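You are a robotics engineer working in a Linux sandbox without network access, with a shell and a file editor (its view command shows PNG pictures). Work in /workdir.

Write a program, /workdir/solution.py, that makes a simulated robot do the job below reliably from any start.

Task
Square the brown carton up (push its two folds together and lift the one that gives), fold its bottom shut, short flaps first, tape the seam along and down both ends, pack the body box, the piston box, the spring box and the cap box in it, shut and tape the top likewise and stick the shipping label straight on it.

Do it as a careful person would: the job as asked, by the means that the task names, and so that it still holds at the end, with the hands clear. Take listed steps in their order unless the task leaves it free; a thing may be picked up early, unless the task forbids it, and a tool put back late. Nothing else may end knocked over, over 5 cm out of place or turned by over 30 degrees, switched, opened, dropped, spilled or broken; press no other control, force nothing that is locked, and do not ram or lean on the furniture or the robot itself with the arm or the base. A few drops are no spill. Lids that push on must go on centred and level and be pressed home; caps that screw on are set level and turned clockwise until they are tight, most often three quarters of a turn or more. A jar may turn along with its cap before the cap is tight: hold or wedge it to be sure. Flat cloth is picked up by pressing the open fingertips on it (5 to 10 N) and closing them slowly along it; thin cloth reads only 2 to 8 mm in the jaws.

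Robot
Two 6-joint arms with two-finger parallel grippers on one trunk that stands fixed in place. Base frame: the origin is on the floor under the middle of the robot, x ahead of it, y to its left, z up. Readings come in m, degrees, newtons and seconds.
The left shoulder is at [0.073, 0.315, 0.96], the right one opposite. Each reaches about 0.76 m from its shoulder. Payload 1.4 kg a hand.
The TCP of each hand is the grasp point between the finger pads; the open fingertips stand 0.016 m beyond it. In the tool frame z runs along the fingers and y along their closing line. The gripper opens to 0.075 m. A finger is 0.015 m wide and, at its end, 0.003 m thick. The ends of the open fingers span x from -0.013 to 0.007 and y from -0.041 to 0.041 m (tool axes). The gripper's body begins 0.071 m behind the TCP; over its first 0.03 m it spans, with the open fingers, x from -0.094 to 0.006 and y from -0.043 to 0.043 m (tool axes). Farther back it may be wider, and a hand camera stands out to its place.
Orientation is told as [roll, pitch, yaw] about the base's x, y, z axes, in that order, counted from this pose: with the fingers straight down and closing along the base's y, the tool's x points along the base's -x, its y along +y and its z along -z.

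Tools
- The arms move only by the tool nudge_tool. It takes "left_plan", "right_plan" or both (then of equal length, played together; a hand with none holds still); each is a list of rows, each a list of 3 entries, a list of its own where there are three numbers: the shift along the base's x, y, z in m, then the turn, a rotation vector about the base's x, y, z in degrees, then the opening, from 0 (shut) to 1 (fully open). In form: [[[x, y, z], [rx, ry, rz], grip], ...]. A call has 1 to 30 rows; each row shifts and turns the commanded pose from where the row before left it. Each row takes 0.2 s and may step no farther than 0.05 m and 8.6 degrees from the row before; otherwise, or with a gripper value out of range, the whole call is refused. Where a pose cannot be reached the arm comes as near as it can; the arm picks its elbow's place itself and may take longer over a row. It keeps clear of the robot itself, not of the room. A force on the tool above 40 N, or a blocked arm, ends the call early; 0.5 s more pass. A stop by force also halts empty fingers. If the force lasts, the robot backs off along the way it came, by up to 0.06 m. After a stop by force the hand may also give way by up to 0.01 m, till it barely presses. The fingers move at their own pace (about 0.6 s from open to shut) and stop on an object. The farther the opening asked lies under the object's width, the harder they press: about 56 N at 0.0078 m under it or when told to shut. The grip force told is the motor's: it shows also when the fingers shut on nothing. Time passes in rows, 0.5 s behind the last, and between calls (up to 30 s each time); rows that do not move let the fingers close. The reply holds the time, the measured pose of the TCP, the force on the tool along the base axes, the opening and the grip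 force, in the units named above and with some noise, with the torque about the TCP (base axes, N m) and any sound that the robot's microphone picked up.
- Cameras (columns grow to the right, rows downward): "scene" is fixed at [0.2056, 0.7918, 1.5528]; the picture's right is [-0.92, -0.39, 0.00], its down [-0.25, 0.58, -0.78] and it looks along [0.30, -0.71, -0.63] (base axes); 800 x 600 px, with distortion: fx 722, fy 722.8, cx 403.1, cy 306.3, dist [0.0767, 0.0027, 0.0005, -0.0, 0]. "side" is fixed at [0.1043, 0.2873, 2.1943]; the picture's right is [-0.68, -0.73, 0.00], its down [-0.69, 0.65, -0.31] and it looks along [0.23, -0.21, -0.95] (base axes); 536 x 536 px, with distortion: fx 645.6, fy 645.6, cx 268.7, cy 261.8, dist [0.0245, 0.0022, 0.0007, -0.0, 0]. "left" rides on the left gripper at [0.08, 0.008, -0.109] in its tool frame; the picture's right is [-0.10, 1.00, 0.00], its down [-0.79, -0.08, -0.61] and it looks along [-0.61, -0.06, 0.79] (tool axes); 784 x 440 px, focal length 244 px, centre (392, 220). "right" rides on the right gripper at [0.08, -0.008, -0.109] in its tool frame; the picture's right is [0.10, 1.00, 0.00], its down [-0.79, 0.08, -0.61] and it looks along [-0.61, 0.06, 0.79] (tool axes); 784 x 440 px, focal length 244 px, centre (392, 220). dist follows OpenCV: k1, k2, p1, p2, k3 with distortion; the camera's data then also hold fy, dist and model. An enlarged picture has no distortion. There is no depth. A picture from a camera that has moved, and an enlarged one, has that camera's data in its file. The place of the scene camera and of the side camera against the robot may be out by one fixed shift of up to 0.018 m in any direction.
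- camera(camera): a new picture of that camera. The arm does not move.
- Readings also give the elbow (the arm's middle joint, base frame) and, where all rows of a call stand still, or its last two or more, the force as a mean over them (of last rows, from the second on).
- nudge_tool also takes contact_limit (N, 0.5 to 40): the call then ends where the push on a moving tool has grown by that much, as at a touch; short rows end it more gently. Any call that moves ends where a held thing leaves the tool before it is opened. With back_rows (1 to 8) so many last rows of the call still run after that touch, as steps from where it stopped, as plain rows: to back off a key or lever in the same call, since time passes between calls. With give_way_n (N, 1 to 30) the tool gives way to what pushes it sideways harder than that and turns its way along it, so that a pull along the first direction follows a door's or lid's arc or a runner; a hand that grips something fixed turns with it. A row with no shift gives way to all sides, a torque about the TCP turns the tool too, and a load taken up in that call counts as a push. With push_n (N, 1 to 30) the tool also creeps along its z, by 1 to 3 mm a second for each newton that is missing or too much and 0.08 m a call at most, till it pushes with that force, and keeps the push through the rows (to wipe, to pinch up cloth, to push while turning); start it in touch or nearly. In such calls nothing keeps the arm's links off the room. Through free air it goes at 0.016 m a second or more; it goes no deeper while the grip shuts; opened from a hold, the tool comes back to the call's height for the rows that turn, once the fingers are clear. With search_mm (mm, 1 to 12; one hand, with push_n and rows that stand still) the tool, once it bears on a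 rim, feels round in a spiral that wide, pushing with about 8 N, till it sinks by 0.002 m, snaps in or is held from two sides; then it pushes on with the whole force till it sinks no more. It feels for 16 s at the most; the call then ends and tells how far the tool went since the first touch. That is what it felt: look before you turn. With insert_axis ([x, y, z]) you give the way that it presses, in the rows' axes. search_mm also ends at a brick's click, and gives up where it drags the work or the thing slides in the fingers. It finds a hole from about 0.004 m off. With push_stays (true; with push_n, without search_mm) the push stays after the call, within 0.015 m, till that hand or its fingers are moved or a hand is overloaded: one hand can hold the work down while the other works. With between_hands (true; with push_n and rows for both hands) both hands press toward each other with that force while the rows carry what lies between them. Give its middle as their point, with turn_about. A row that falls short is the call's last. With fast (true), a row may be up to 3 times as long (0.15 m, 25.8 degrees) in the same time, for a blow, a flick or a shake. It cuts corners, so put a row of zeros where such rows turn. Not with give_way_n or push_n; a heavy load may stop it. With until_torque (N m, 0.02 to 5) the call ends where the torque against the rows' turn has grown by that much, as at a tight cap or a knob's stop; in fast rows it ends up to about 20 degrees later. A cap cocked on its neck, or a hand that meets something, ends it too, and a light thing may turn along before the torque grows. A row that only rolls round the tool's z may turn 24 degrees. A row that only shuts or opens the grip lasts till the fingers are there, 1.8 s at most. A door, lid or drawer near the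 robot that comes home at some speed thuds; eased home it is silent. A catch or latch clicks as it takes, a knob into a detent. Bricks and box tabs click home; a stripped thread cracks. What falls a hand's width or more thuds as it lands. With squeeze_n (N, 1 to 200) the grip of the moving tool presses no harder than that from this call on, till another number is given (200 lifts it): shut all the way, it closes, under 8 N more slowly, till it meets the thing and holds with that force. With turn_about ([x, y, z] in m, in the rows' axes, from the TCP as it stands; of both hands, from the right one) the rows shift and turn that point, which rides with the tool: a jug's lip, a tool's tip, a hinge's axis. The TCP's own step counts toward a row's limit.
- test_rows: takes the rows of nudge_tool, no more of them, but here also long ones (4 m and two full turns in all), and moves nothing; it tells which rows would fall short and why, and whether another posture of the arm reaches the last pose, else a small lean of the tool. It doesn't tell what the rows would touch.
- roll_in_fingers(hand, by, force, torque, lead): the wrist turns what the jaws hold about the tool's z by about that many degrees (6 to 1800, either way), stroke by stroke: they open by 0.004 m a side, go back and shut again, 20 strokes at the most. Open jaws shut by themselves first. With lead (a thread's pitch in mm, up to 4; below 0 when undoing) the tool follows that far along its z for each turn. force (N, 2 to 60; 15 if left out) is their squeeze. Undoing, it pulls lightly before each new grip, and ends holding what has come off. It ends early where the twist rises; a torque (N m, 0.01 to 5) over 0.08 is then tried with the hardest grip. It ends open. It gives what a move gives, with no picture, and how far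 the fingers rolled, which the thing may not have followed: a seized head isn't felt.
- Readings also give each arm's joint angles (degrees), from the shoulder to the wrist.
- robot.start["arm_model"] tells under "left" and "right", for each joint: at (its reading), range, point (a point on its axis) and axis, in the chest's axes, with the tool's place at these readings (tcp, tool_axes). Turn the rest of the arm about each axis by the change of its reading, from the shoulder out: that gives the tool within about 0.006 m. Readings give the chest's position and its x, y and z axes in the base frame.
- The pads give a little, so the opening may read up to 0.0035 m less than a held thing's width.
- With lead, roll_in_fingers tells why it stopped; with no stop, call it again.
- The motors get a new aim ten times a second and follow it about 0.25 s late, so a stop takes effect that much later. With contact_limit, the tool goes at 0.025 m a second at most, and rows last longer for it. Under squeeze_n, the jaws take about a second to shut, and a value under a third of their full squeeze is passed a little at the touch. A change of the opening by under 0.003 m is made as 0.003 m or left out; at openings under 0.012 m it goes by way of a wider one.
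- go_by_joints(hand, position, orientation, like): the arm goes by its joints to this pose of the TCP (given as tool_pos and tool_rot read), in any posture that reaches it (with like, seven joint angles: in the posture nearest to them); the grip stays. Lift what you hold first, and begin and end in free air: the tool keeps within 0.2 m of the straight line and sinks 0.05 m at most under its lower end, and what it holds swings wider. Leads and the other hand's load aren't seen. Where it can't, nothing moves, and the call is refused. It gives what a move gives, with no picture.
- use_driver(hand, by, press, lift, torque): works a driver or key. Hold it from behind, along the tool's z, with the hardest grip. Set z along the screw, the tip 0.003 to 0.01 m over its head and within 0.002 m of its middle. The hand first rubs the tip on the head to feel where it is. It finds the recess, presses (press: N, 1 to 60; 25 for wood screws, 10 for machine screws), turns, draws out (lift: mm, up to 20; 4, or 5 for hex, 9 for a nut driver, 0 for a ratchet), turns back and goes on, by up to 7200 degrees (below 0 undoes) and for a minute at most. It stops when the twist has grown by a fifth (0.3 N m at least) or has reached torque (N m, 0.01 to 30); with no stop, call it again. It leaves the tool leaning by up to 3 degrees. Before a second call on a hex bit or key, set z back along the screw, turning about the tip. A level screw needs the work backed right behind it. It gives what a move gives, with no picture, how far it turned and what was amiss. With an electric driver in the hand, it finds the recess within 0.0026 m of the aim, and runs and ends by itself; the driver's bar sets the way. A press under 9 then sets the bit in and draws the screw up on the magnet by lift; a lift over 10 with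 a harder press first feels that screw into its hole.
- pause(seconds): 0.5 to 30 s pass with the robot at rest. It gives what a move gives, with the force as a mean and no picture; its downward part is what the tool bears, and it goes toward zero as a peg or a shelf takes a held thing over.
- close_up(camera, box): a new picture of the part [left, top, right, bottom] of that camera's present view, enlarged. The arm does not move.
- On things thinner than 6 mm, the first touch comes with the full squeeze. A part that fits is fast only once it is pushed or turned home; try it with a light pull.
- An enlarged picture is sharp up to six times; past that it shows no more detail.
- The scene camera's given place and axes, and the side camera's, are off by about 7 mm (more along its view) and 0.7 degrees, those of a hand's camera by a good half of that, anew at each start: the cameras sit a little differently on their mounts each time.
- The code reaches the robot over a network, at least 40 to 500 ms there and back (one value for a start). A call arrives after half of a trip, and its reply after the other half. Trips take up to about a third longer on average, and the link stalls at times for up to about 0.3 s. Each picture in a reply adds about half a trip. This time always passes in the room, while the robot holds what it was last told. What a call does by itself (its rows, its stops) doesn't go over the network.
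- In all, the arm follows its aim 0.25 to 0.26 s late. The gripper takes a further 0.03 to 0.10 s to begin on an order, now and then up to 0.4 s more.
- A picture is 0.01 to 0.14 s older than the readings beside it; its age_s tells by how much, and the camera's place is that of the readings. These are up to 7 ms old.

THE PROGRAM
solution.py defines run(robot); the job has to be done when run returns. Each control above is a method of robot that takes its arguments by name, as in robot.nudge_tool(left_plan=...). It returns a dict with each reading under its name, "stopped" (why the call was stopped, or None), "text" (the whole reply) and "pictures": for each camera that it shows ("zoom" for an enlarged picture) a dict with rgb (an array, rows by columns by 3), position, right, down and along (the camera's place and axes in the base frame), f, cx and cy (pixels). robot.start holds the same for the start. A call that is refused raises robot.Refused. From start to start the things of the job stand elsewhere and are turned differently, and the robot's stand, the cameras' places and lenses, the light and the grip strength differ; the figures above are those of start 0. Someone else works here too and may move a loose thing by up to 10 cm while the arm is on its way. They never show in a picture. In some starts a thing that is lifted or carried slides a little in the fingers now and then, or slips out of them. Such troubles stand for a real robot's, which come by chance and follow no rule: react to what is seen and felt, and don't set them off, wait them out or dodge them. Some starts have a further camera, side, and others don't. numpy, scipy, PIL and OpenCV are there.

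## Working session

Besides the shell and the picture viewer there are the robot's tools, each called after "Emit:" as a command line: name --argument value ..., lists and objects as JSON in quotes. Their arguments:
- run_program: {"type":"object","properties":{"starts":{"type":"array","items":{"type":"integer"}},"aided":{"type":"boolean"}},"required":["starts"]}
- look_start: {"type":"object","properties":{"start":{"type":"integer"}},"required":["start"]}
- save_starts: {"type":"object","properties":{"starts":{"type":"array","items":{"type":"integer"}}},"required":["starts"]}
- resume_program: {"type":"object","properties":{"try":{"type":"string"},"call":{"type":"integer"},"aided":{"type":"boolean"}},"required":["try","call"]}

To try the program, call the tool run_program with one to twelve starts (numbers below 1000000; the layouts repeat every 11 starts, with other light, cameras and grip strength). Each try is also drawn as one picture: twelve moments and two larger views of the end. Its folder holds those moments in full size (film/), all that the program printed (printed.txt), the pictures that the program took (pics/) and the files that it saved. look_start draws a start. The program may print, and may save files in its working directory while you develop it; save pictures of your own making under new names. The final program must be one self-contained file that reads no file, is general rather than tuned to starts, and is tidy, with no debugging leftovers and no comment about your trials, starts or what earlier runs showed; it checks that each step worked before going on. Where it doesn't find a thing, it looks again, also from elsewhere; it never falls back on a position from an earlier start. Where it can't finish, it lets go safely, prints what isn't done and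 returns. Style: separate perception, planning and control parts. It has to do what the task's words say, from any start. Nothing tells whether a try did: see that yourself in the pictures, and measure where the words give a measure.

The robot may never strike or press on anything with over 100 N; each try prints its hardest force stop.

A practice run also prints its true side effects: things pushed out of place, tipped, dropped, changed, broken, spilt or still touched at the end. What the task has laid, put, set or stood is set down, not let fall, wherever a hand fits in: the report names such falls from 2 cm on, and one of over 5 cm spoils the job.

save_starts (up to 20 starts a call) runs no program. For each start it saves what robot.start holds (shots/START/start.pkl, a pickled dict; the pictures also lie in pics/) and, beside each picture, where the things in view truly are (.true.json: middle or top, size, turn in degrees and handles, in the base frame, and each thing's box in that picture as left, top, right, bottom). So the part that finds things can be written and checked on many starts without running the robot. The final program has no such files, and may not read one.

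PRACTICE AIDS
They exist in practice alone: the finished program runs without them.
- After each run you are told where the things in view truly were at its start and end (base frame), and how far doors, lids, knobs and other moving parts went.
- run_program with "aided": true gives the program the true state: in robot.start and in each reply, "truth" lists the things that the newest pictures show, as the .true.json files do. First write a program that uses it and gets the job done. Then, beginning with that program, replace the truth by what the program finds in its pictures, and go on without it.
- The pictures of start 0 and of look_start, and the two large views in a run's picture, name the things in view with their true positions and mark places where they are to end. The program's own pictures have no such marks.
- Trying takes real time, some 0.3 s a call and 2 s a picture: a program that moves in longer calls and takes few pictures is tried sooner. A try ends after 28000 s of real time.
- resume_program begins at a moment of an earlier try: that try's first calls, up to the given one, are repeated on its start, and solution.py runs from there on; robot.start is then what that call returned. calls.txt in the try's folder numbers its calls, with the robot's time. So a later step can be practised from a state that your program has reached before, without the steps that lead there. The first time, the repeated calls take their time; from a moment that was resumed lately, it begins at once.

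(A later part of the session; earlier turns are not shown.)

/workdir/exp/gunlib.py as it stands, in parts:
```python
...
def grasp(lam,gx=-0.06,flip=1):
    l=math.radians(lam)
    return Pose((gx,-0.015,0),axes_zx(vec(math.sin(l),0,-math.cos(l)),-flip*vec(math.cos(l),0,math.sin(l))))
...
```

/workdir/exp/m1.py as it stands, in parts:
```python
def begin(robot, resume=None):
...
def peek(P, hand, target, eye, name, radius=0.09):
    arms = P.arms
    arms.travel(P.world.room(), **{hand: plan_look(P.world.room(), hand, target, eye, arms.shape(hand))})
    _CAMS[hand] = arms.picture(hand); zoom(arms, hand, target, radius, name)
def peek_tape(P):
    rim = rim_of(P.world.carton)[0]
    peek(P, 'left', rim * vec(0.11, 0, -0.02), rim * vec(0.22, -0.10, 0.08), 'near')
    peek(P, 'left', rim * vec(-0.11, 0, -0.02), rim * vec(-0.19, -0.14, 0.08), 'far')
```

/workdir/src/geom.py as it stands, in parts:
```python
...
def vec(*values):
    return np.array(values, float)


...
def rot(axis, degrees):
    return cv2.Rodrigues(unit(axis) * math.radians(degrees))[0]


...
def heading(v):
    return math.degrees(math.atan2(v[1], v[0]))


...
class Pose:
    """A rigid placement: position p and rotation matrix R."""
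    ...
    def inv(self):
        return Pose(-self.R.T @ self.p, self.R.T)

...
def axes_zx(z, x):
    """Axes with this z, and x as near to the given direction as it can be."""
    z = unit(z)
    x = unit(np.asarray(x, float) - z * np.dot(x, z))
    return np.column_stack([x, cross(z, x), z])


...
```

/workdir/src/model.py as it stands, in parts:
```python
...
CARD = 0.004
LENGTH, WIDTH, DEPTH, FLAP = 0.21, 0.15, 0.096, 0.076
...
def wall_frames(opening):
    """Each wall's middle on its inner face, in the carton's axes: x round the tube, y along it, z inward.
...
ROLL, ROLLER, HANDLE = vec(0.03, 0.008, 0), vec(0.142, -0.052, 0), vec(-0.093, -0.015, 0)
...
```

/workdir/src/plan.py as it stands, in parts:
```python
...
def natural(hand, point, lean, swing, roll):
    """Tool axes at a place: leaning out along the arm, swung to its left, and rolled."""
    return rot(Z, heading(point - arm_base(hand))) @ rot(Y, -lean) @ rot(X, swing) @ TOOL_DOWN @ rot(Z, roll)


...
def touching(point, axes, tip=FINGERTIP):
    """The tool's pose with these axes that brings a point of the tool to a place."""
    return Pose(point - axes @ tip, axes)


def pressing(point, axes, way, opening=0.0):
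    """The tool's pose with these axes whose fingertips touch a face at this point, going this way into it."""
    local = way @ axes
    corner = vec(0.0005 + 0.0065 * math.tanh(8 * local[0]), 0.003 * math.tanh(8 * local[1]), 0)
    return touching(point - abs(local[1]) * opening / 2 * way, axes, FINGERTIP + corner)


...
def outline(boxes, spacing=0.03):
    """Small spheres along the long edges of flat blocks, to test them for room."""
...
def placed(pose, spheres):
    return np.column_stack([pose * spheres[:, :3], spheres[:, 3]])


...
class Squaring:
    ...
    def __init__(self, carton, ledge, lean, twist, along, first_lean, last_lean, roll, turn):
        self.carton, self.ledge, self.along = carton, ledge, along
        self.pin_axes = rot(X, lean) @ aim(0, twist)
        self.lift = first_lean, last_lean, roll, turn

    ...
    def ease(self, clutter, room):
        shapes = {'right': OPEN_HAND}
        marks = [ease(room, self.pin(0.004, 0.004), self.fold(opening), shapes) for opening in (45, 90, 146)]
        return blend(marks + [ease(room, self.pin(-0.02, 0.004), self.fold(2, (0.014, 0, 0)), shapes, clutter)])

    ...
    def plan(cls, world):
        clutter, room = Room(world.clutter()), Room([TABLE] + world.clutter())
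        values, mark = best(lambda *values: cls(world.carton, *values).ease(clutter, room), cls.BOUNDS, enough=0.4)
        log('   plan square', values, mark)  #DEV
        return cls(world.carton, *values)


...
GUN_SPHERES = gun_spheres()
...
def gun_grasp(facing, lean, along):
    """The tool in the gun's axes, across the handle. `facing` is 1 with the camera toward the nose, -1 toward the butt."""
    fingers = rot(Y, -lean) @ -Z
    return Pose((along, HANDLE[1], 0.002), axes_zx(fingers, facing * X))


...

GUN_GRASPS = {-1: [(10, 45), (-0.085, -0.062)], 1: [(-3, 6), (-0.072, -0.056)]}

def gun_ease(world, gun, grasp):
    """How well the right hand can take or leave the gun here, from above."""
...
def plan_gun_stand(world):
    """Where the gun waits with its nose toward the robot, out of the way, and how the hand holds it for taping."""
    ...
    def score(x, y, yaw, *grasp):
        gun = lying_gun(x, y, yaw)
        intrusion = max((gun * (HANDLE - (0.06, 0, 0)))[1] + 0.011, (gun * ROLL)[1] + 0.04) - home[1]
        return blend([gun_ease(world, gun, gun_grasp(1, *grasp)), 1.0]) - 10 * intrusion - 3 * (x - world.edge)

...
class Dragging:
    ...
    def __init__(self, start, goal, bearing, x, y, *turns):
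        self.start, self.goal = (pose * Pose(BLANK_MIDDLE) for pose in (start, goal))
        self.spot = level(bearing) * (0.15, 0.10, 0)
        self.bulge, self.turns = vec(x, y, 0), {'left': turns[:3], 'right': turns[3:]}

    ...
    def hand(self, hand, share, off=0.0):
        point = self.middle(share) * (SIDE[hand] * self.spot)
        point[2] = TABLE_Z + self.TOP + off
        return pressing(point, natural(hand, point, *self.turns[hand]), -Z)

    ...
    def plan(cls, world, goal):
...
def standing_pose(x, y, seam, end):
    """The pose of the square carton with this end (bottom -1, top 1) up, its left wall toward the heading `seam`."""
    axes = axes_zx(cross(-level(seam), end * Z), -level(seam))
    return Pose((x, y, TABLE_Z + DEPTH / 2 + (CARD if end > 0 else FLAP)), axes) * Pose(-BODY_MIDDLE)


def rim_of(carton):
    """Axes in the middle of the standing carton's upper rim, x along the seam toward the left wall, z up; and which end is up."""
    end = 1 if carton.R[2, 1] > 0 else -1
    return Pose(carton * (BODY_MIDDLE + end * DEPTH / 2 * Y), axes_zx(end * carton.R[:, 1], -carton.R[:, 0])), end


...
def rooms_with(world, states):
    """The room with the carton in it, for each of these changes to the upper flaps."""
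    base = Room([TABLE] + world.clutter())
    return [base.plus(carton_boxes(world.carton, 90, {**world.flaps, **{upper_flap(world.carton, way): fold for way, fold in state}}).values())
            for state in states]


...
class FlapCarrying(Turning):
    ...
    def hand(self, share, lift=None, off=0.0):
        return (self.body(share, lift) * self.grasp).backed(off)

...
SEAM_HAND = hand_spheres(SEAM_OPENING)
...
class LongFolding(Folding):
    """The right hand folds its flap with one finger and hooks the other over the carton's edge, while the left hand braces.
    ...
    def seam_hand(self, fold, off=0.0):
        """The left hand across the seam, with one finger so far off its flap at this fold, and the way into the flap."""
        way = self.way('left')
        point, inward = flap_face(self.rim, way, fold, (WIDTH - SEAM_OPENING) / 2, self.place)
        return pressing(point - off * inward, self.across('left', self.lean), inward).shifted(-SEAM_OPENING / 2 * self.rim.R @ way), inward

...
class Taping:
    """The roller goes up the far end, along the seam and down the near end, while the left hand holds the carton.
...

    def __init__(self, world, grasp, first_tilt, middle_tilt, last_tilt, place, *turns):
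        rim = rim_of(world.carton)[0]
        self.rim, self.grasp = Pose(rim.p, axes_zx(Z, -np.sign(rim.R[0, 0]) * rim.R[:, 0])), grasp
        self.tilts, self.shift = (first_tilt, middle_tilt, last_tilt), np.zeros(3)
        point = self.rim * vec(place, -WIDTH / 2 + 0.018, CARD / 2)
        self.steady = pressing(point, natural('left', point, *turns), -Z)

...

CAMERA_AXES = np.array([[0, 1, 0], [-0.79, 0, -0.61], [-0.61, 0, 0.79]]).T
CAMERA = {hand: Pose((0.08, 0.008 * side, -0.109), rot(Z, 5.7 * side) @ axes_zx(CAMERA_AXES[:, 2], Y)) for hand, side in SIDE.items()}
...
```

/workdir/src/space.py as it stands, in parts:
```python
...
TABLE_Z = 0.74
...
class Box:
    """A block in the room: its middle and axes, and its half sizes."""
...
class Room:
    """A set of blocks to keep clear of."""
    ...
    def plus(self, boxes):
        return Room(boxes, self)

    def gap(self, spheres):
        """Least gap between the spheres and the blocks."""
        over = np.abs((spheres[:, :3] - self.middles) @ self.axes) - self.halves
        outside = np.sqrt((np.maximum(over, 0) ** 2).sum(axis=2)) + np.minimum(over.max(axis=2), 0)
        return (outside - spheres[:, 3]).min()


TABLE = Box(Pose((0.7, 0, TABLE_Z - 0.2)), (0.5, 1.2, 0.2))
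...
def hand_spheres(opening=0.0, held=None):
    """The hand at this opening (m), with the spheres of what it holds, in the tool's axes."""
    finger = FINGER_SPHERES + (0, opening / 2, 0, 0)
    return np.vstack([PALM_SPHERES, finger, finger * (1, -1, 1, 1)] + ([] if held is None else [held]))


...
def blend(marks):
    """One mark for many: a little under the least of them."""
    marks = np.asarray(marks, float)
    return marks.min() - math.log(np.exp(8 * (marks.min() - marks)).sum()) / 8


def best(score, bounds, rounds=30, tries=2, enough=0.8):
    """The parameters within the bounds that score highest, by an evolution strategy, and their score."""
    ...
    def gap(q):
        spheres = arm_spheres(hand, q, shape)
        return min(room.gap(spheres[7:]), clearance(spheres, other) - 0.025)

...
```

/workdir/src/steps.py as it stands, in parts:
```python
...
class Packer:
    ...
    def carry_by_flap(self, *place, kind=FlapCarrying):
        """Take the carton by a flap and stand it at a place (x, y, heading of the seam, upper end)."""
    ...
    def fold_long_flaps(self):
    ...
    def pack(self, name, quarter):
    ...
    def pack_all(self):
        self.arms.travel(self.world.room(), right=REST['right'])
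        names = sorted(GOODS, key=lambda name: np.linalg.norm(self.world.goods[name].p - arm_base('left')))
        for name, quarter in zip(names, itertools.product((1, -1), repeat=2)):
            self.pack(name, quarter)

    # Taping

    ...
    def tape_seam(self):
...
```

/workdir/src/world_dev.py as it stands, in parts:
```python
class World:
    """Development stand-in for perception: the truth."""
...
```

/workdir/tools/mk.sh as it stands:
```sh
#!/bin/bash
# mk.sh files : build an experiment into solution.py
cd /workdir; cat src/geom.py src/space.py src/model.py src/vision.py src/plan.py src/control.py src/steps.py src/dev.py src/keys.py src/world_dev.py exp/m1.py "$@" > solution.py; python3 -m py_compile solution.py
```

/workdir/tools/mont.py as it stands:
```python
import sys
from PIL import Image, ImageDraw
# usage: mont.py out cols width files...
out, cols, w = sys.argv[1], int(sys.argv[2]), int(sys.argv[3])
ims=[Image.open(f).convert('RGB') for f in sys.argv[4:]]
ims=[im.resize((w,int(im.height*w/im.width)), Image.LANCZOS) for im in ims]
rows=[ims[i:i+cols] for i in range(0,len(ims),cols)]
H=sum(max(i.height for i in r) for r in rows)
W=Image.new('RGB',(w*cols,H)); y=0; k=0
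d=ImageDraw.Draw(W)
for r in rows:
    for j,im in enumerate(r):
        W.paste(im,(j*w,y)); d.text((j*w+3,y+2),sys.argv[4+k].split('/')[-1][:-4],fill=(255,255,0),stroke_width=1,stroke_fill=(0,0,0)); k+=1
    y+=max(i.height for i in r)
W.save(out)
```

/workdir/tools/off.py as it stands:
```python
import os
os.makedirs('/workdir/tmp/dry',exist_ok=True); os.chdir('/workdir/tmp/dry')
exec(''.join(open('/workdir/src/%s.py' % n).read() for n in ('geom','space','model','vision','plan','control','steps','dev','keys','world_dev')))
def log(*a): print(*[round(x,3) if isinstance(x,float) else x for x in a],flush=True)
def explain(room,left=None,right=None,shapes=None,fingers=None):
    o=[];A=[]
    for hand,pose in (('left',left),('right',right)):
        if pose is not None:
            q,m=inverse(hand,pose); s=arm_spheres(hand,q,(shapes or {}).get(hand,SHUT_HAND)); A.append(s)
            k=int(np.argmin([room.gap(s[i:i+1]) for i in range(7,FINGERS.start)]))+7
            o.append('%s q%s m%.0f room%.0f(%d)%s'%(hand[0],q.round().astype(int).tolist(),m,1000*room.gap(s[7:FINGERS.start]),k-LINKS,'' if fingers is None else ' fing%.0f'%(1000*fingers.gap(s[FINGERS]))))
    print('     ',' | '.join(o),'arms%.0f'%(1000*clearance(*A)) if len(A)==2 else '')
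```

```bash
cd /workdir && cat > tmp/q8.py <<'E'
exec(open('/workdir/tools/off.py').read())
import sys
def log(*a): pass
k=int(sys.argv[1]); n=(5,2)[k]
w0=World(n); stand,grasp=plan_gun_stand(w0)
print(n,'stand',stand.p,heading(stand.R[:,0]),[(l,round(gun_ease(w0,stand,gun_grasp(1,l,-0.06)),2)) for l in (-30,-25,-20,-10,0,10)])
for x,y in (((0.48,0.02),(0.52,0.05)),((0.44,0.0),(0.48,0.04)))[k]:
  for lean in (-25,-12,0):
    o=[]
    for seam in (120,135,150,165):
      world=World(n); world.flaps={(w,-1):90 for w in wall_frames(90)}; world.flaps.update({('left',1):85,('right',1):85}); world.opening=90; world.gun=stand; world.goods={}
      world.carton=standing_pose(x,y,seam,1)
      p,m=LongFolding.plan(world,90); g=gun_grasp(1,lean,-0.06)
      t,mt=Taping.plan(world,g,p.seam_hand(90)[0])
      o.append('%d: f%5.2f t%5.2f'%(seam,m,mt))
      if seam==150 and (x,y) in((0.48,0.02),(0.48,0.04)):
        room = rooms_with(world, [[(way, 90) for way in (X, -X, Y, -Y)]])[0]; gun = hand_spheres(0.022, placed(g.inv(), GUN_SPHERES))
        explain(room,p.seam_hand(90)[0],t.hand(-t.END-0.015,-t.DROP),{'left':SEAM_HAND,'right':gun}); explain(room,t.steady,t.hand(t.END,-t.DROP),{'right':gun})
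    print(x,'%5.2f'%y,lean,*o,sep=' | ',flush=True)
E
(python3 tmp/q8.py 0 > tmp/q7a.txt & python3 tmp/q8.py 1 > tmp/q7b.txt; wait); cat tmp/q7a.txt tmp/q7b.txt; python3 tools/mont.py tmp/m.png 2 800 shots/2/pics/000_scene.png shots/6/pics/000_scene.png shots/2/pics/000_side.png shots/6/pics/000_side.png
```

```text
5 stand [ 0.415 -0.203  0.769] 164.05582252068746 [(-30, np.float64(1.02)), (-25, np.float64(1.02)), (-20, np.float64(1.02)), (-10, np.float64(1.02)), (0, np.float64(0.98)), (10, np.float64(0.27))]
      l q[35, 15, 123, 2, 93, 4] m52 room67(0) | r q[11, 58, 92, -97, 45, 22] m-9 room36(8) arms166
      l q[13, 57, 57, 56, 53, 30] m32 room56(0) | r q[70, 51, 138, -109, 77, -67] m-21 room-31(-5) arms47
0.48 |  0.02 | -25 | 120: f 0.27 t-1.64 | 135: f 0.27 t-1.33 | 150: f 0.27 t-1.97 | 165: f 0.27 t-3.06
      l q[35, 15, 123, 2, 93, 4] m52 room67(0) | r q[13, 44, 104, -75, 42, 2] m13 room42(8) arms145
      l q[8, 65, 57, 53, 28, 27] m26 room47(0) | r q[71, 36, 141, -95, 91, -55] m-7 room-34(-4) arms44
0.48 |  0.02 | -12 | 120: f 0.27 t-0.93 | 135: f 0.27 t-1.17 | 150: f 0.27 t-1.54 | 165: f 0.27 t-1.76
      l q[35, 15, 123, 2, 93, 4] m52 room67(0) | r q[14, 36, 101, -47, 44, -10] m41 room66(8) arms150
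      l q[9, 42, 99, -6, 34, 9] m32 room33(8) | r q[76, 30, 139, -79, 106, -54] m9 room-9(-4) arms64
0.48 |  0.02 | 0 | 120: f 0.27 t-1.02 | 135: f 0.27 t-0.63 | 150: f 0.27 t-0.58 | 165: f 0.27 t-0.62
0.52 |  0.05 | -25 | 120: f 0.26 t-1.20 | 135: f 0.27 t-0.80 | 150: f 0.27 t-1.40 | 165: f 0.27 t-2.35
0.52 |  0.05 | -12 | 120: f 0.26 t-1.02 | 135: f 0.27 t-0.39 | 150: f 0.27 t-0.35 | 165: f 0.27 t-1.14
0.52 |  0.05 | 0 | 120: f 0.26 t-1.33 | 135: f 0.27 t-0.47 | 150: f 0.27 t-0.26 | 165: f 0.27 t-0.20
2 stand [ 0.311 -0.248  0.769] 179.42450078871184 [(-30, np.float64(1.09)), (-25, np.float64(1.09)), (-20, np.float64(1.09)), (-10, np.float64(1.09)), (0, np.float64(1.09)), (10, np.float64(1.0))]
0.44 |  0.00 | -25 | 120: f 0.25 t-2.17 | 135: f 0.27 t-1.89 | 150: f 0.27 t-2.47 | 165: f 0.27 t-3.67
0.44 |  0.00 | -12 | 120: f 0.25 t-1.51 | 135: f 0.27 t-1.81 | 150: f 0.27 t-1.78 | 165: f 0.27 t-2.31
0.44 |  0.00 | 0 | 120: f 0.25 t-0.87 | 135: f 0.27 t-0.66 | 150: f 0.27 t-0.60 | 165: f 0.27 t-0.82
      l q[33, 13, 125, 2, 92, 2] m50 room67(0) | r q[13, 60, 89, -93, 48, 23] m-5 room39(8) arms173
      l q[9, 68, 40, 73, 32, -40] m15 room61(0) | r q[71, 51, 133, -105, 78, -65] m-17 room-29(-5) arms25
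0.48 |  0.04 | -25 | 120: f 0.27 t-1.53 | 135: f 0.26 t-1.17 | 150: f 0.27 t-1.75 | 165: f 0.27 t-2.74
      l q[33, 13, 125, 2, 92, 2] m50 room67(0) | r q[13, 48, 95, -71, 44, 9] m17 room50(8) arms170
      l q[6, 54, 77, 42, 38, 82] m36 room43(0) | r q[72, 38, 137, -92, 92, -55] m-4 room-32(-4) arms39
0.48 |  0.04 | -12 | 120: f 0.27 t-0.86 | 135: f 0.26 t-1.14 | 150: f 0.27 t-1.49 | 165: f 0.27 t-1.51
      l q[33, 13, 125, 2, 92, 2] m50 room67(0) | r q[16, 38, 98, -46, 46, -8] m42 room67(8) arms154
      l q[7, 39, 118, -41, 36, 16] m34 room25(8) | r q[77, 32, 134, -76, 107, -54] m12 room-9(-4) arms47
0.48 |  0.04 | 0 | 120: f 0.27 t-1.18 | 135: f 0.26 t-0.65 | 150: f 0.27 t-0.58 | 165: f 0.27 t-0.59
```

View /workdir/tmp/m.png

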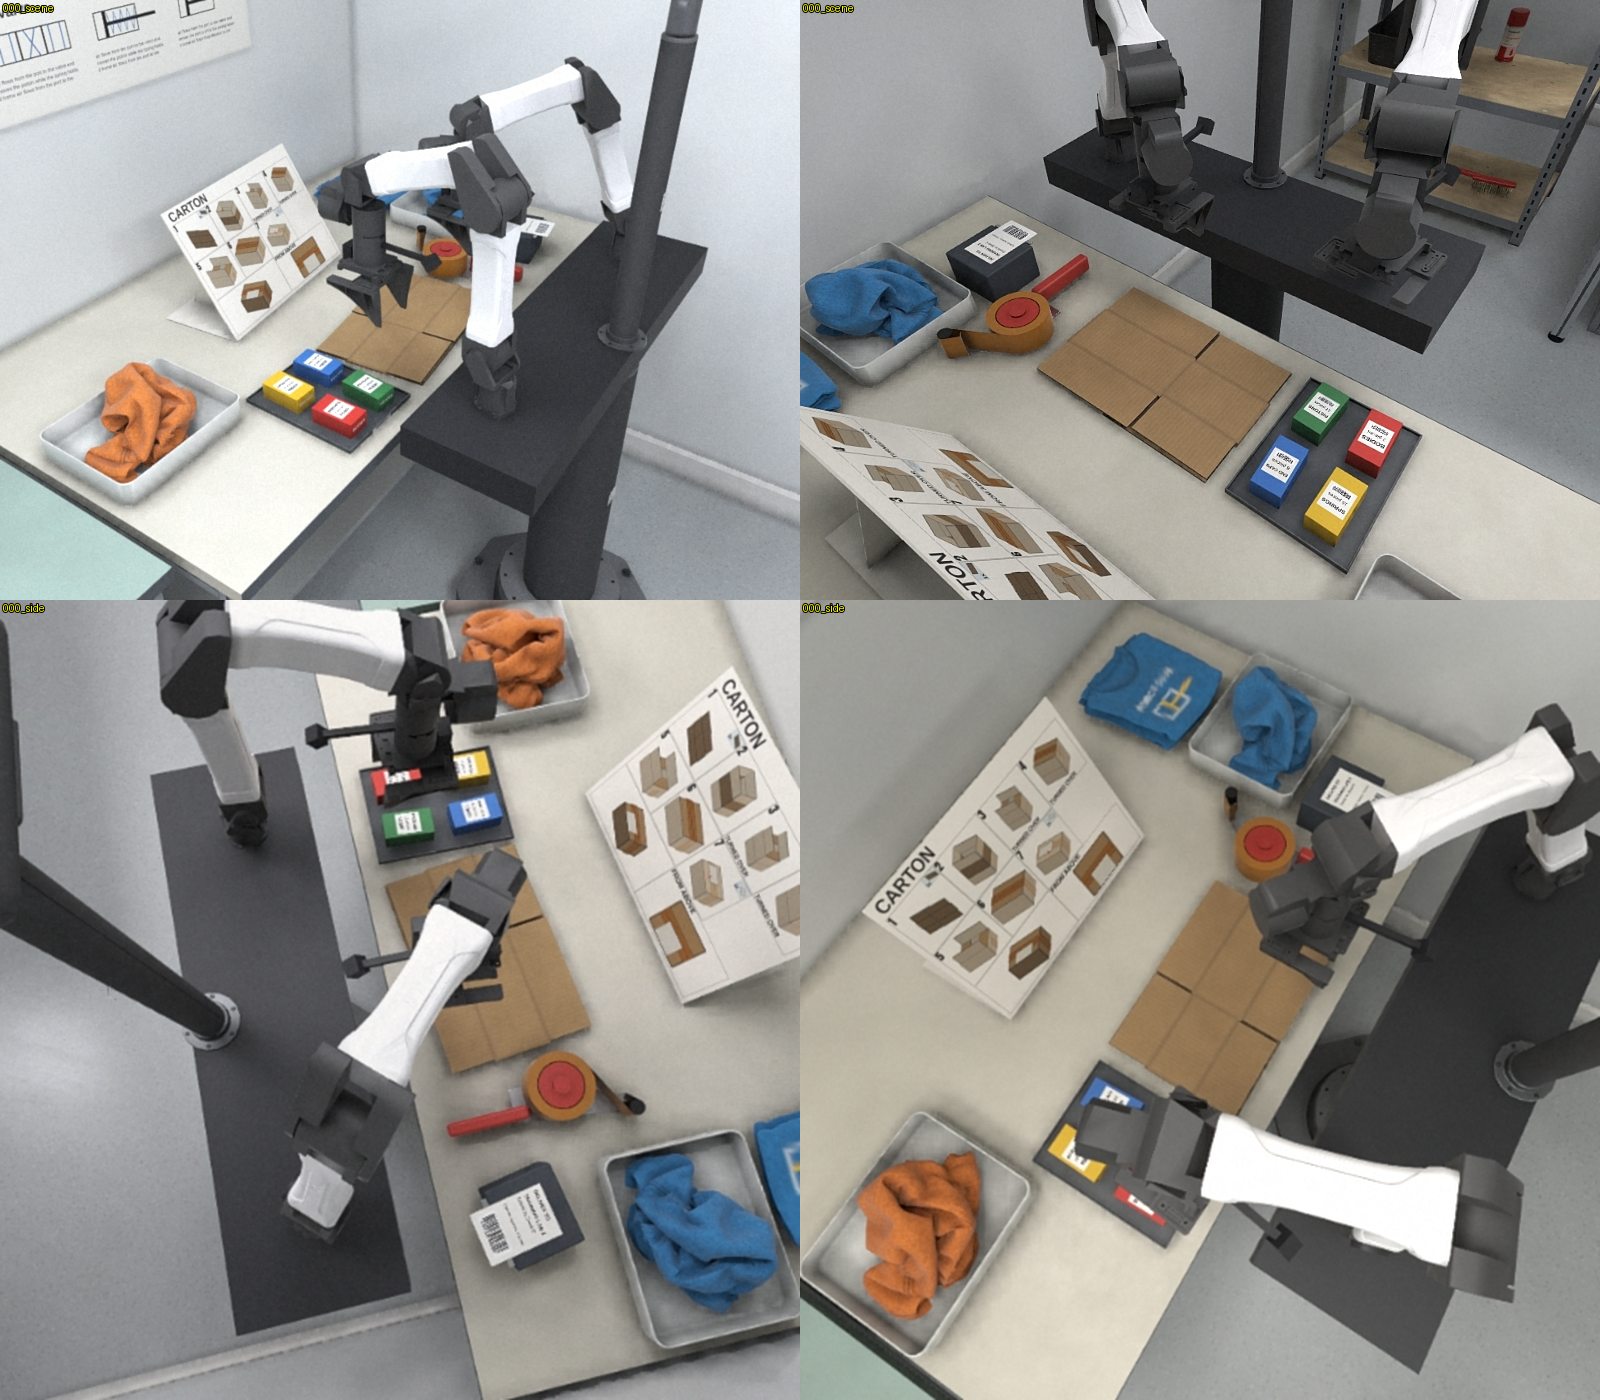

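```bash
cd /workdir && sed -i 's/for lean in (-25,-12,0)/for lean in (8,16,26)/; s/(-30,-25,-20,-10,0,10)/(0,8,16,26,35)/' tmp/q8.py && (python3 tmp/q8.py 0 > tmp/q7a.txt & python3 tmp/q8.py 1 > tmp/q7b.txt; wait); cat tmp/q7a.txt tmp/q7b.txt
```

```text
5 stand [ 0.415 -0.203  0.769] 164.05582252068746 [(0, np.float64(0.98)), (8, np.float64(0.49)), (16, np.float64(-0.77)), (26, np.float64(-3.97)), (35, np.float64(-6.95))]
      l q[35, 15, 123, 2, 93, 4] m52 room67(0) | r q[12, 39, 87, -24, 42, -10] m40 room90(8) arms181
      l q[6, 59, 95, -40, 14, 57] m12 room34(8) | r q[78, 27, 136, -67, 115, -52] m21 room4(-2) arms52
0.48 |  0.02 | 8 | 120: f 0.27 t-1.31 | 135: f 0.27 t-0.34 | 150: f 0.27 t-0.09 | 165: f 0.27 t-0.06
      l q[35, 15, 123, 2, 93, 4] m52 room67(0) | r q[13, 37, 81, -6, 46, -19] m44 room106(8) arms177
      l q[6, 58, 97, -42, 16, 54] m14 room32(8) | r q[81, 25, 131, -55, 123, -49] m33 room5(-6) arms53
0.48 |  0.02 | 16 | 120: f 0.27 t-1.80 | 135: f 0.27 t-0.50 | 150: f 0.27 t-0.14 | 165: f 0.27 t 0.16
      l q[35, 15, 123, 2, 93, 4] m52 room67(0) | r q[18, 33, 80, 8, 57, -29] m55 room123(8) arms150
      l q[7, 51, 91, -4, 23, 26] m21 room36(8) | r q[82, 25, 122, -37, 132, -43] m46 room-3(-7) arms57
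0.48 |  0.02 | 26 | 120: f 0.27 t-1.92 | 135: f 0.27 t-0.81 | 150: f 0.27 t-0.40 | 165: f 0.27 t-0.10
0.52 |  0.05 | 8 | 120: f 0.26 t-1.68 | 135: f 0.27 t-0.48 | 150: f 0.27 t 0.06 | 165: f 0.27 t 0.16
0.52 |  0.05 | 16 | 120: f 0.26 t-1.68 | 135: f 0.27 t-0.65 | 150: f 0.27 t 0.10 | 165: f 0.27 t 0.24
0.52 |  0.05 | 26 | 120: f 0.26 t-4.46 | 135: f 0.27 t-1.15 | 150: f 0.27 t 0.09 | 165: f 0.27 t 0.24
2 stand [ 0.311 -0.248  0.769] 179.42450078871184 [(0, np.float64(1.09)), (8, np.float64(1.04)), (16, np.float64(0.89)), (26, np.float64(0.31)), (35, np.float64(-0.53))]
0.44 |  0.00 | 8 | 120: f 0.25 t-0.99 | 135: f 0.27 t-0.64 | 150: f 0.27 t-0.78 | 165: f 0.27 t-0.70
0.44 |  0.00 | 16 | 120: f 0.25 t-1.63 | 135: f 0.27 t-0.75 | 150: f 0.27 t-1.11 | 165: f 0.27 t-0.78
0.44 |  0.00 | 26 | 120: f 0.25 t-2.23 | 135: f 0.27 t-0.86 | 150: f 0.27 t-1.35 | 165: f 0.27 t-1.36
      l q[33, 13, 125, 2, 92, 2] m50 room67(0) | r q[19, 32, 100, -32, 52, -20] m50 room80(8) arms132
      l q[4, 34, 120, -24, 29, 5] m27 room45(1) | r q[79, 30, 131, -65, 115, -52] m23 room4(-2) arms58
0.48 |  0.04 | 8 | 120: f 0.27 t-1.57 | 135: f 0.26 t-0.57 | 150: f 0.27 t-0.19 | 165: f 0.27 t-0.06
      l q[33, 13, 125, 2, 92, 2] m50 room67(0) | r q[17, 36, 84, -9, 51, -20] m49 room103(8) arms162
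      l q[9, 35, 117, -30, 40, 1] m38 room30(8) | r q[81, 28, 125, -52, 124, -49] m36 room2(-7) arms58
0.48 |  0.04 | 16 | 120: f 0.27 t-1.85 | 135: f 0.26 t-0.70 | 150: f 0.27 t-0.26 | 165: f 0.27 t 0.15
      l q[33, 13, 125, 2, 92, 2] m50 room67(0) | r q[21, 33, 81, 6, 61, -29] m59 room122(8) arms141
      l q[10, 34, 113, -18, 43, -2] m41 room30(8) | r q[83, 28, 117, -35, 132, -43] m46 room-4(-7) arms54
0.48 |  0.04 | 26 | 120: f 0.27 t-2.70 | 135: f 0.26 t-1.15 | 150: f 0.27 t-0.47 | 165: f 0.27 t-0.18
```

```bash
cd /workdir && python3 - <<'E'
s=open('src/plan.py').read()
s=s.replace("1: [(-3, 6), (-0.072, -0.056)]}","1: [(-3, 16), (-0.072, -0.056)]}")
s=s.replace("return blend([gun_ease(world, gun, gun_grasp(1, *grasp)), 1.0]) - 10 * intrusion - 3 * (x - world.edge)","return blend([gun_ease(world, gun, gun_grasp(1, *grasp)), 0.55]) - 10 * intrusion - 3 * (x - world.edge) + 0.02 * grasp[0]")
a=s.index("    def __init__(self, world, grasp, first_tilt"); b=s.index("CAMERA_AXES = ")
s=s[:a]+'''    def __init__(self, rim, grasp, first_tilt, middle_tilt, last_tilt, place, *turns):
        self.rim, self.grasp = Pose(rim.p, axes_zx(Z, -np.sign(rim.R[0, 0]) * rim.R[:, 0])), grasp
        self.tilts, self.shift = (first_tilt, middle_tilt, last_tilt), np.zeros(3)
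        point = self.rim * vec(place, -WIDTH / 2 + 0.018, CARD / 2)
        self.steady, self.cost = pressing(point, natural('left', point, *turns), -Z), 2 * abs(place)

    def hand(self, place, height, tilt=None):
        """At no tilt the gun's nose points down; with more, the handle leads."""
        tilt = np.interp(place, (-self.END, -0.04, self.END - 0.02), self.tilts) if tilt is None else tilt
        axes = self.rim.R @ np.column_stack([-Z, -X, Y]) @ rot(Z, tilt)
        return touching(self.rim * (vec(place, 0, height) + self.shift), axes, ROLLER) * self.grasp

    def mark(self, clutter, seam_hold=None):
        half = (LENGTH / 2 + CARD, WIDTH / 2 + CARD, (self.rim.p[2] - TABLE_Z) / 2)
        room, gun = clutter.plus([Box(self.rim * Pose(-half[2] * Z), half)]), hand_spheres(0.022, placed(self.grasp.inv(), GUN_SPHERES))
        early = [self.hand(-self.END - 0.02, -self.DROP), self.hand(-0.05, self.TOP)]
        late = [self.hand(place, self.TOP) for place in (-0.05, 0.02, self.END)] + [self.hand(self.END + 0.005, -self.DROP, tilt) for tilt in (None, 30)]
        marks = [ease(room, seam_hold, hand, {'left': SEAM_HAND, 'right': gun}, None) for hand in early]
        marks += [ease(room, right=early[0], shapes={'right': gun}, fingers=clutter)]
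        return blend(marks + [ease(room, self.steady, hand, {'right': gun}, None) for hand in late] + [1.2]) - self.cost

    @classmethod
    def plan(cls, world, grasp, seam_hold):
        rim, clutter = rim_of(world.carton)[0], Room(world.clutter(gun=False) + [TABLE])
        values, mark = best(lambda *values: cls(rim, grasp, *values).mark(clutter, seam_hold), cls.BOUNDS, enough=0.3)
        log('   plan tape', values.round(2), mark)  #DEV
        return cls(rim, grasp, *values), mark

    @classmethod
    def place(cls, world, grasp, end):
        """Where the carton is to stand, with this end up, for its long flaps and the tape: x, y and the seam's heading."""
        clutter, things = Room(world.clutter(gun=False) + [TABLE]), Room(world.clutter())

        def score(x, y, seam, *values):
            rim = rim_of(standing_pose(x, y, seam, end))[0]
            foot = placed(Pose((x, y, TABLE_Z), rim.R), FOOTPRINT)
            marks = [cls(rim, grasp, *values).mark(clutter), (things.gap(foot) - 0.02) / 0.02, (foot[:, 0].min() - world.edge - 0.01) / 0.02, 0.6]
            return blend(marks) - 0.003 * abs(seam - 160) - 0.5 * math.hypot(x - 0.46, y)

        values, mark = best(score, [(0.42, 0.6), (-0.08, 0.16), (150, 175)] + cls.BOUNDS, enough=0.2)
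        log('   plan tape place', values.round(2), mark)  #DEV
        return (*values[:3], end)


'''+s[b:]
s=s.replace('''def rim_of(carton):''','''FOOTPRINT = outline([Box(Pose(), (LENGTH / 2, WIDTH / 2, 0))])


def rim_of(carton):''')
open('src/plan.py','w').write(s)
E
cat > tmp/q9.py <<'E'
exec(open('/workdir/tools/off.py').read())
import sys,time
k=int(sys.argv[1])
for n in range(k,11,2):
  world=World(n); print('layout',n,'edge',round(world.edge,3),'tray y',world.tray.p[1]); stand,grasp=plan_gun_stand(world); world.gun=stand; world.opening=90
  for end in (-1,1):
    world.flaps={(w,-1):90 for w in wall_frames(90)} if end>0 else {}; world.flaps.update({('left',end):85,('right',end):85})
    if end>0: world.goods={}
    place=Taping.place(world,grasp,end); world.carton=standing_pose(*place)
    p,m=LongFolding.plan(world,90); Taping.plan(world,grasp,p.seam_hand(90)[0])
E
(python3 tmp/q9.py 0 > tmp/q7a.txt & python3 tmp/q9.py 1 > tmp/q7b.txt; wait); cat tmp/q7a.txt tmp/q7b.txt | awk '/layout/{printf "\n%s |",$0} /plan stand/{printf " lean %s ease %s |",$7,$10} /tape place/{printf " place %s %s %s %s m %s",$4,$5,$6,$7,$NF} /plan fold/{printf " fold %s",$NF} /plan tape \[/{printf " tape %s |",$NF}'; head -3 tmp/q7a.txt
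```

```text
layout 0 edge 0.388 tray y 0.343 | lean 5.387 ease 0.186 | place [ 0.54 -0.02 159.16 m 0.197 fold 0.274 tape 0.249 | place [ 0.57 0.05 155.49 m 0.162 fold 0.268 tape 0.24 |
layout 2 edge 0.23 tray y 0.339 | lean 16. ease 0.688 | place [ 0.48 -0.01 165.93 m 0.208 fold 0.27 tape 0.213 | place [ 0.48 -0.02 158.05 m 0.095 fold 0.268 tape 0.139 |
layout 4 edge 0.293 tray y 0.288 | lean 16. ease 0.412 | place [ 0.51 -0.01 159.8 m 0.209 fold 0.276 tape 0.249 | place [ 0.53 0.01 160.16 m 0.202 fold 0.259 tape 0.237 |
layout 6 edge 0.238 tray y 0.393 | lean 16. ease 0.544 | place [ 0.49 -0. 164.03 m 0.21 fold 0.272 tape 0.213 | place [ 0.49 -0. 159.48 m 0.134 fold 0.268 tape 0.164 |
layout 8 edge 0.338 tray y 0.343 | lean 8.848 ease 0.615 | place [ 0.5 -0.01 160.08 m 0.22 fold 0.273 tape 0.215 | place [ 0.57 0. 159.03 m 0.181 fold 0.273 tape 0.246 |
layout 10 edge 0.34 tray y 0.4455 | lean 5.185 ease 0.593 | place [ 0.51 0.02 160.37 m 0.213 fold 0.273 tape 0.247 | place [ 0.57 0.05 159.59 m 0.172 fold 0.272 tape 0.243 |
layout 1 edge 0.294 tray y 0.248 | lean 16. ease 0.524 | place [ 0.5 -0.01 160.61 m 0.213 fold 0.274 tape 0.214 | place [ 0.53 -0. 159.7 m 0.195 fold 0.271 tape 0.238 |
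layout 3 edge 0.288 tray y 0.393 | lean 16. ease 0.447 | place [ 0.5 -0.03 160.13 m 0.217 fold 0.273 tape 0.215 | place [ 0.53 0.01 159.41 m 0.197 fold 0.27 tape 0.241 |
layout 5 edge 0.338 tray y 0.393 | lean 11.504 ease 0.473 | place [ 0.5 0.01 159.78 m 0.22 fold 0.271 tape 0.212 | place [ 0.54 0. 158.73 m 0.184 fold 0.269 tape 0.206 |
layout 7 edge 0.287 tray y 0.296 | lean 16. ease 0.444 | place [ 0.51 -0.01 160.16 m 0.215 fold 0.274 tape 0.249 | place [ 0.53 0.01 161.13 m 0.194 fold 0.272 tape 0.241 |
layout 9 edge 0.338 tray y 0.243 | lean 10.034 ease 0.491 | place [ 0.5 -0. 159.89 m 0.221 fold 0.275 tape 0.213 | place [ 0.56 -0. 159.22 m 0.181 fold 0.272 tape 0.245 |layout 0 edge 0.388 tray y 0.343
   plan stand [  0.441  -0.275 181.673   5.387  -0.057] 0.317 0.186 [ 0.053 -0.05 ]
   plan tape place [  0.54  -0.02 159.16  13.5   18.96  55.89   0.06  79.81 -44.83 -66.54] 0.197
```

```bash
cd /workdir && cat > exp/a9.py <<'E'
def run(robot):
    P, arms, world, cp = begin(robot, ('050_start5', 'short2'))
    try:
        P.taping_grasp = gun_grasp(1, 8, -0.06)
        P.carry_by_flap(*Taping.place(world, P.taping_grasp, 1), kind=FlapSliding); cp('turned2')
        P.fold_long_flaps(); cp('long2')
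        P.tape_seam(); cp('taped2')
        peek(P, 'right', world.label.p, world.label.p + (-0.1, 0.15, 0.03), 'label1')
        peek(P, 'right', world.label.p, world.label.p + (-0.12, 0.0, 0.15), 'label2')
        peek_tape(P)
    except (Failed, AssertionError) as e:
        log('!! FAILED', e)
E
tools/mk.sh exp/a9.py && python3 tools/dry.py 5; grep -E "plan|==" tmp/dry/log.txt; python3 - <<'E'
import json
for t in json.load(open('/workdir/shots/6/pics/000_scene.true.json')):
    if 'label' in t['name'] or 'feed' in t['name'] or 'inside' in t['name']: print(t)
E
```

```text
   !! body 509 withdraw right -0.016
   !! margin 519 right 1.9 [ 11.  37.  82. -17.  33. -19.]
   !! arms 533 0.017
   !! body 537 roll right -0.01
   !! body 538 roll right -0.01
   !! body 539 roll right -0.046
   !! body 540 settle right -0.046
   !! body 541 settle right -0.046
   !! body 542 roll right -0.042
   !! body 543 roll right -0.033
   !! body 544 roll right -0.029
   !! body 547 tape_near_end right -0.021
start 5 calls 126 t 182
   plan tape place [  0.48   0.   159.82   2.56  34.99  54.     0.    80.   -55.   -75.23] -0.76
   plan flap carry [  0.002 -33.214   0.033   0.006   0.022   0.      0.224] [((180, 'left', 'front', 1), -0.15), ((0, 'right', 'back', 1), 0.89)]
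== checkpoint turned2 call 464
   plan fold [ 55.93 -36.78 -56.16   5.32  24.     8.98  -0.     0.07  39.62] 0.268
== checkpoint long2 call 510
   plan tape [  8.78   0.    54.    -0.    59.87 -55.   -48.86] -0.13
== checkpoint taped2 call 560
   plan look [  0.     0.     0.    38.29 -54.7   81.01] 0.566
   plan look [ 0.    0.    0.   17.78  0.9  -9.92] 0.58
   plan look [  0.     0.     0.    41.32 -12.26  52.49] 0.58
   plan look [ -0.04   0.02   0.    29.79 -51.93 101.59] 0.195Traceback (most recent call last):
  File "<stdin>", line 3, in <module>
TypeError: string indices must be integers, not 'str'
```

```bash
cd /workdir && sed -i 's/        P.taping_grasp = gun_grasp(1, 8, -0.06)/        P.taping_grasp = gun_grasp(1, 8, -0.06); world.goods = {}/' exp/a9.py && python3 - <<'E'
s=open('src/steps.py').read()
s=s.replace('''            self.pack(name, quarter)
''','''            self.pack(name, quarter)
        self.world.goods = {}
''')
open('src/steps.py','w').write(s)
import json
d=json.load(open('/workdir/shots/6/pics/000_scene.true.json'))
d=d if isinstance(d,list) else [v for v in d.values() if isinstance(v,list)][0]
for t in d:
    if 'label' in t['name'] or 'feed' in t['name'] or 'inside' in t['name']: print(t)
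E
tools/mk.sh exp/a9.py && python3 tools/dry.py 5; grep -E "plan|==" tmp/dry/log.txt
```

```text
{'name': 'brown carton inside', 'top': [0.361, 0.165, 0.818], 'size': [0.198, 0.138], 'yaw': -90.0}
{'name': 'shipping label', 'centre': [0.377, -0.33, 0.815], 'size': [0.076, 0.114, 0.0], 'yaw': -90.0, 'tilt': 0, 'foot_top_z': [0.814, 0.816], 'box': [164, 220, 237, 264]}
   !! body 508 withdraw right -0.052
   !! margin 518 right 1.9 [ 12.  61.  39.   2.  34. -23.]
   !! arms 532 0.009
   !! body 543 roll right -0.007
   !! body 544 roll right -0.021
   !! body 547 tape_near_end right -0.011
   !! body 551 tape_seam left -0.078
   !! body 569 peek left -0.056
start 5 calls 127 t 188
   plan tape place [  0.57   0.02 160.    12.2   36.44  54.     0.06  80.   -43.02 -47.83] 0.181
   plan flap carry [  0.002 -34.55    0.029  -0.      0.002   0.      0.259] [((180, 'left', 'front', 1), 0.92), ((0, 'right', 'back', 1), 0.93)]
== checkpoint turned2 call 463
   plan fold [ 53.88 -37.08 -53.71   5.    24.     6.63   0.     0.08  34.14] 0.257
== checkpoint long2 call 509
   plan tape [ 12.69   3.67  55.02  -0.01  80.   -53.8  -70.22] 0.207
== checkpoint taped2 call 560
   plan look [ -0.    -0.     0.    37.33 -54.82  83.37] 0.567
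   plan look [ 0.    0.    0.   17.78  0.9  -9.92] 0.58
   plan look [ -0.     0.     0.    38.31 -20.59  70.67] 0.588
   plan look [ -0.07   0.04  -0.01  44.28 -54.97 100.48] 0.002
```

Emit:
resume_program --try "050_start5" --call 448 --aided true

```text
start 5: the program ran to its end; ended at 906 s after 85 calls; force stops 0; side effects: carton back is still touched; carton back top is still touched; carton front top is still touched; picture: runs/051_start5/film.png
truly, at the start (base frame, m): brown carton middle [0.545, 0.173, 0.742], turned -88.0 degrees; body box middle [0.437, 0.437, 0.762], turned -88.0 degrees; brown carton inside top [0.503, 0.172, 0.818], turned -88.0 degrees; piston box middle [0.437, 0.349, 0.762], turned -93.0 degrees; spring box middle [0.559, 0.437, 0.762], turned -91.0 degrees; cap box middle [0.559, 0.349, 0.762], turned -87.0 degrees; shipping label middle [0.433, -0.351, 0.815], turned -106.0 degrees; brown carton back bottom flap middle [0.464, 0.021, 0.751], turned to 0.0 degrees (shut 90.0, open 0.0); brown carton right bottom flap middle [0.468, -0.009, 0.744], turned to -0.0 degrees (shut 90.0, open 0.0); brown carton front bottom flap middle [0.459, 0.171, 0.742], turned to 0.0 degrees (shut 90.0, open 0.0); brown carton left bottom flap middle [0.462, 0.201, 0.748], turned to 0.0 degrees (shut 90.0, open 0.0); brown carton back wall middle [0.55, 0.023, 0.751], turned to 178.0 degrees (shut 90.0, open 0.0); brown carton left wall middle [0.544, 0.203, 0.748], turned to 2.0 degrees (shut 90.0, open 0.0); red tape gun middle [0.538, -0.175, 0.769], turned -2.0 degrees; grey goods tray middle [0.498, 0.393, 0.745], turned -90.0 degrees; brown carton back top flap middle [0.636, 0.026, 0.751], turned to 0.0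 degrees (shut 90.0, open 0.0)
truly, at the end (base frame, m): brown carton middle [0.592, 0.094, 0.79], turned -17.0 degrees; body box middle [0.533, 0.06, 0.764], turned -112.0 degrees; piston box middle [0.515, -0.002, 0.764], turned 70.0 degrees; spring box middle [0.621, 0.03, 0.764], turned -99.0 degrees; cap box middle [0.606, -0.031, 0.764], turned -108.0 degrees; shipping label middle [0.433, -0.351, 0.815], turned -106.0 degrees; brown carton front top flap middle [0.59, 0.085, 0.875], turned to 13.2 degrees (shut 90.0, open 0.0); brown carton back top flap middle [0.56, -0.017, 0.838], turned to 90.3 degrees (shut 90.0, open 0.0); brown carton back wall middle [0.549, -0.054, 0.79], turned to 90.4 degrees (shut 90.0, open 0.0); brown carton left top flap middle [0.505, 0.04, 0.834], turned to 90.0 degrees (shut 90.0, open 0.0); brown carton right top flap middle [0.636, 0.0, 0.834], turned to 90.0 degrees (shut 90.0, open 0.0); brown carton back bottom flap middle [0.56, -0.017, 0.742], turned to 90.0 degrees (shut 90.0, open 0.0); brown carton left wall middle [0.468, 0.051, 0.79], turned to 89.6 degrees (shut 90.0, open 0.0); brown carton right bottom flap middle [0.636, 0.0, 0.745], turned to 89.7 degrees (shut 90.0, open 0.0); brown carton right wall middle [0.673, -0.011, 0.79], turned to 89.6 degrees (shut 90.0, open 0.0); brown carton front bottom flap middle [0.581, 0.057, 0.742], turned to 90.0 degrees (shut 90.0, open 0.0)
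truly, parts that move: brown carton back bottom flap turns from 90 (shut) to 0 (open) degrees: 0 at the start, 0 to 90 on the way, 90 at the end; brown carton right bottom flap turns from 90 (shut) to 0 (open) degrees: -0 at the start, -0 to 89.8 on the way, 89.7 at the end; brown carton front bottom flap turns from 90 (shut) to 0 (open) degrees: 0 at the start, 0 to 90.1 on the way, 90 at the end; brown carton left bottom flap turns from 90 (shut) to 0 (open) degrees: 0 at the start, 0 to 89.8 on the way, 89.7 at the end; brown carton back wall turns from 90 (shut) to 0 (open) degrees: 178 at the start, 90.4 to 178 on the way, 90.4 at the end; brown carton left wall turns from 90 (shut) to 0 (open) degrees: 2 at the start, 2 to 89.6 on the way, 89.6 at the end; brown carton back top flap turns from 90 (shut) to 0 (open) degrees: 0 at the start, -3.4 to 90.3 on the way, 90.3 at the end; brown carton left top flap turns from 90 (shut) to 0 (open) degrees: 0.6 at the start, 0.5 to 132.8 on the way, 90 at the end
```

```bash
cd /workdir && D=$(ls -d runs/* | tail -1); grep -E "!|==|plan|roller|tilt|gun" $D/log.txt | cut -c1-150; grep carton $D/log.txt | sed -n '3,4p;$p' | cut -c1-150; python3 tools/mont.py tmp/m.png 2 784 $D/label1.png $D/label2.png $D/near.png $D/far.png $(ls $D/z*.png | tail -2)
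```

```text
   plan tape place [  0.57   0.02 160.    12.2   36.44  54.     0.06  80.   -43.02 -47.83] 0.181
   plan flap carry [  0.002 -34.55    0.029  -0.      0.002   0.      0.259] [((180, 'left', 'front', 1), 0.92), ((0, 'right', 'back', 1), 0.93)]
== checkpoint turned2 call 462
   plan fold [ 50.3  -39.22 -49.62   8.03  23.93   9.51   0.     0.08  39.53] 0.269
!! FAILED a flap does not fold
   carton [0.59  0.093 0.79 ] x [ 0.94 -0.34 -0.  ] y [0. 0. 1.] open 88 kb=90 fb=90 lb=90 rb=90 lt=80 rt=80 n 10 fit 0.0019
   carton [0.589 0.092 0.79 ] x [ 0.94 -0.34 -0.  ] y [ 0.   -0.01  1.  ] open 88 kb=90 fb=90 lb=90 rb=90 kt=3 lt=80 rt=80 n 10 fit 0.0019
   carton [0.592 0.094 0.79 ] x [ 0.96 -0.29 -0.  ] y [0. 0. 1.] open 90 kb=90 fb=90 lb=90 rb=90 kt=90 ft=13 lt=90 rt=90 n 10 fit 0.0022ls: cannot access 'runs/051_start5/z*.png': No such file or directory
Traceback (most recent call last):
  File "/workdir/tools/mont.py", line 5, in <module>
    ims=[Image.open(f).convert('RGB') for f in sys.argv[4:]]
         ~~~~~~~~~~^^^
FileNotFoundError: [Errno 2] No such file or directory: 'runs/051_start5/label1.png'
```

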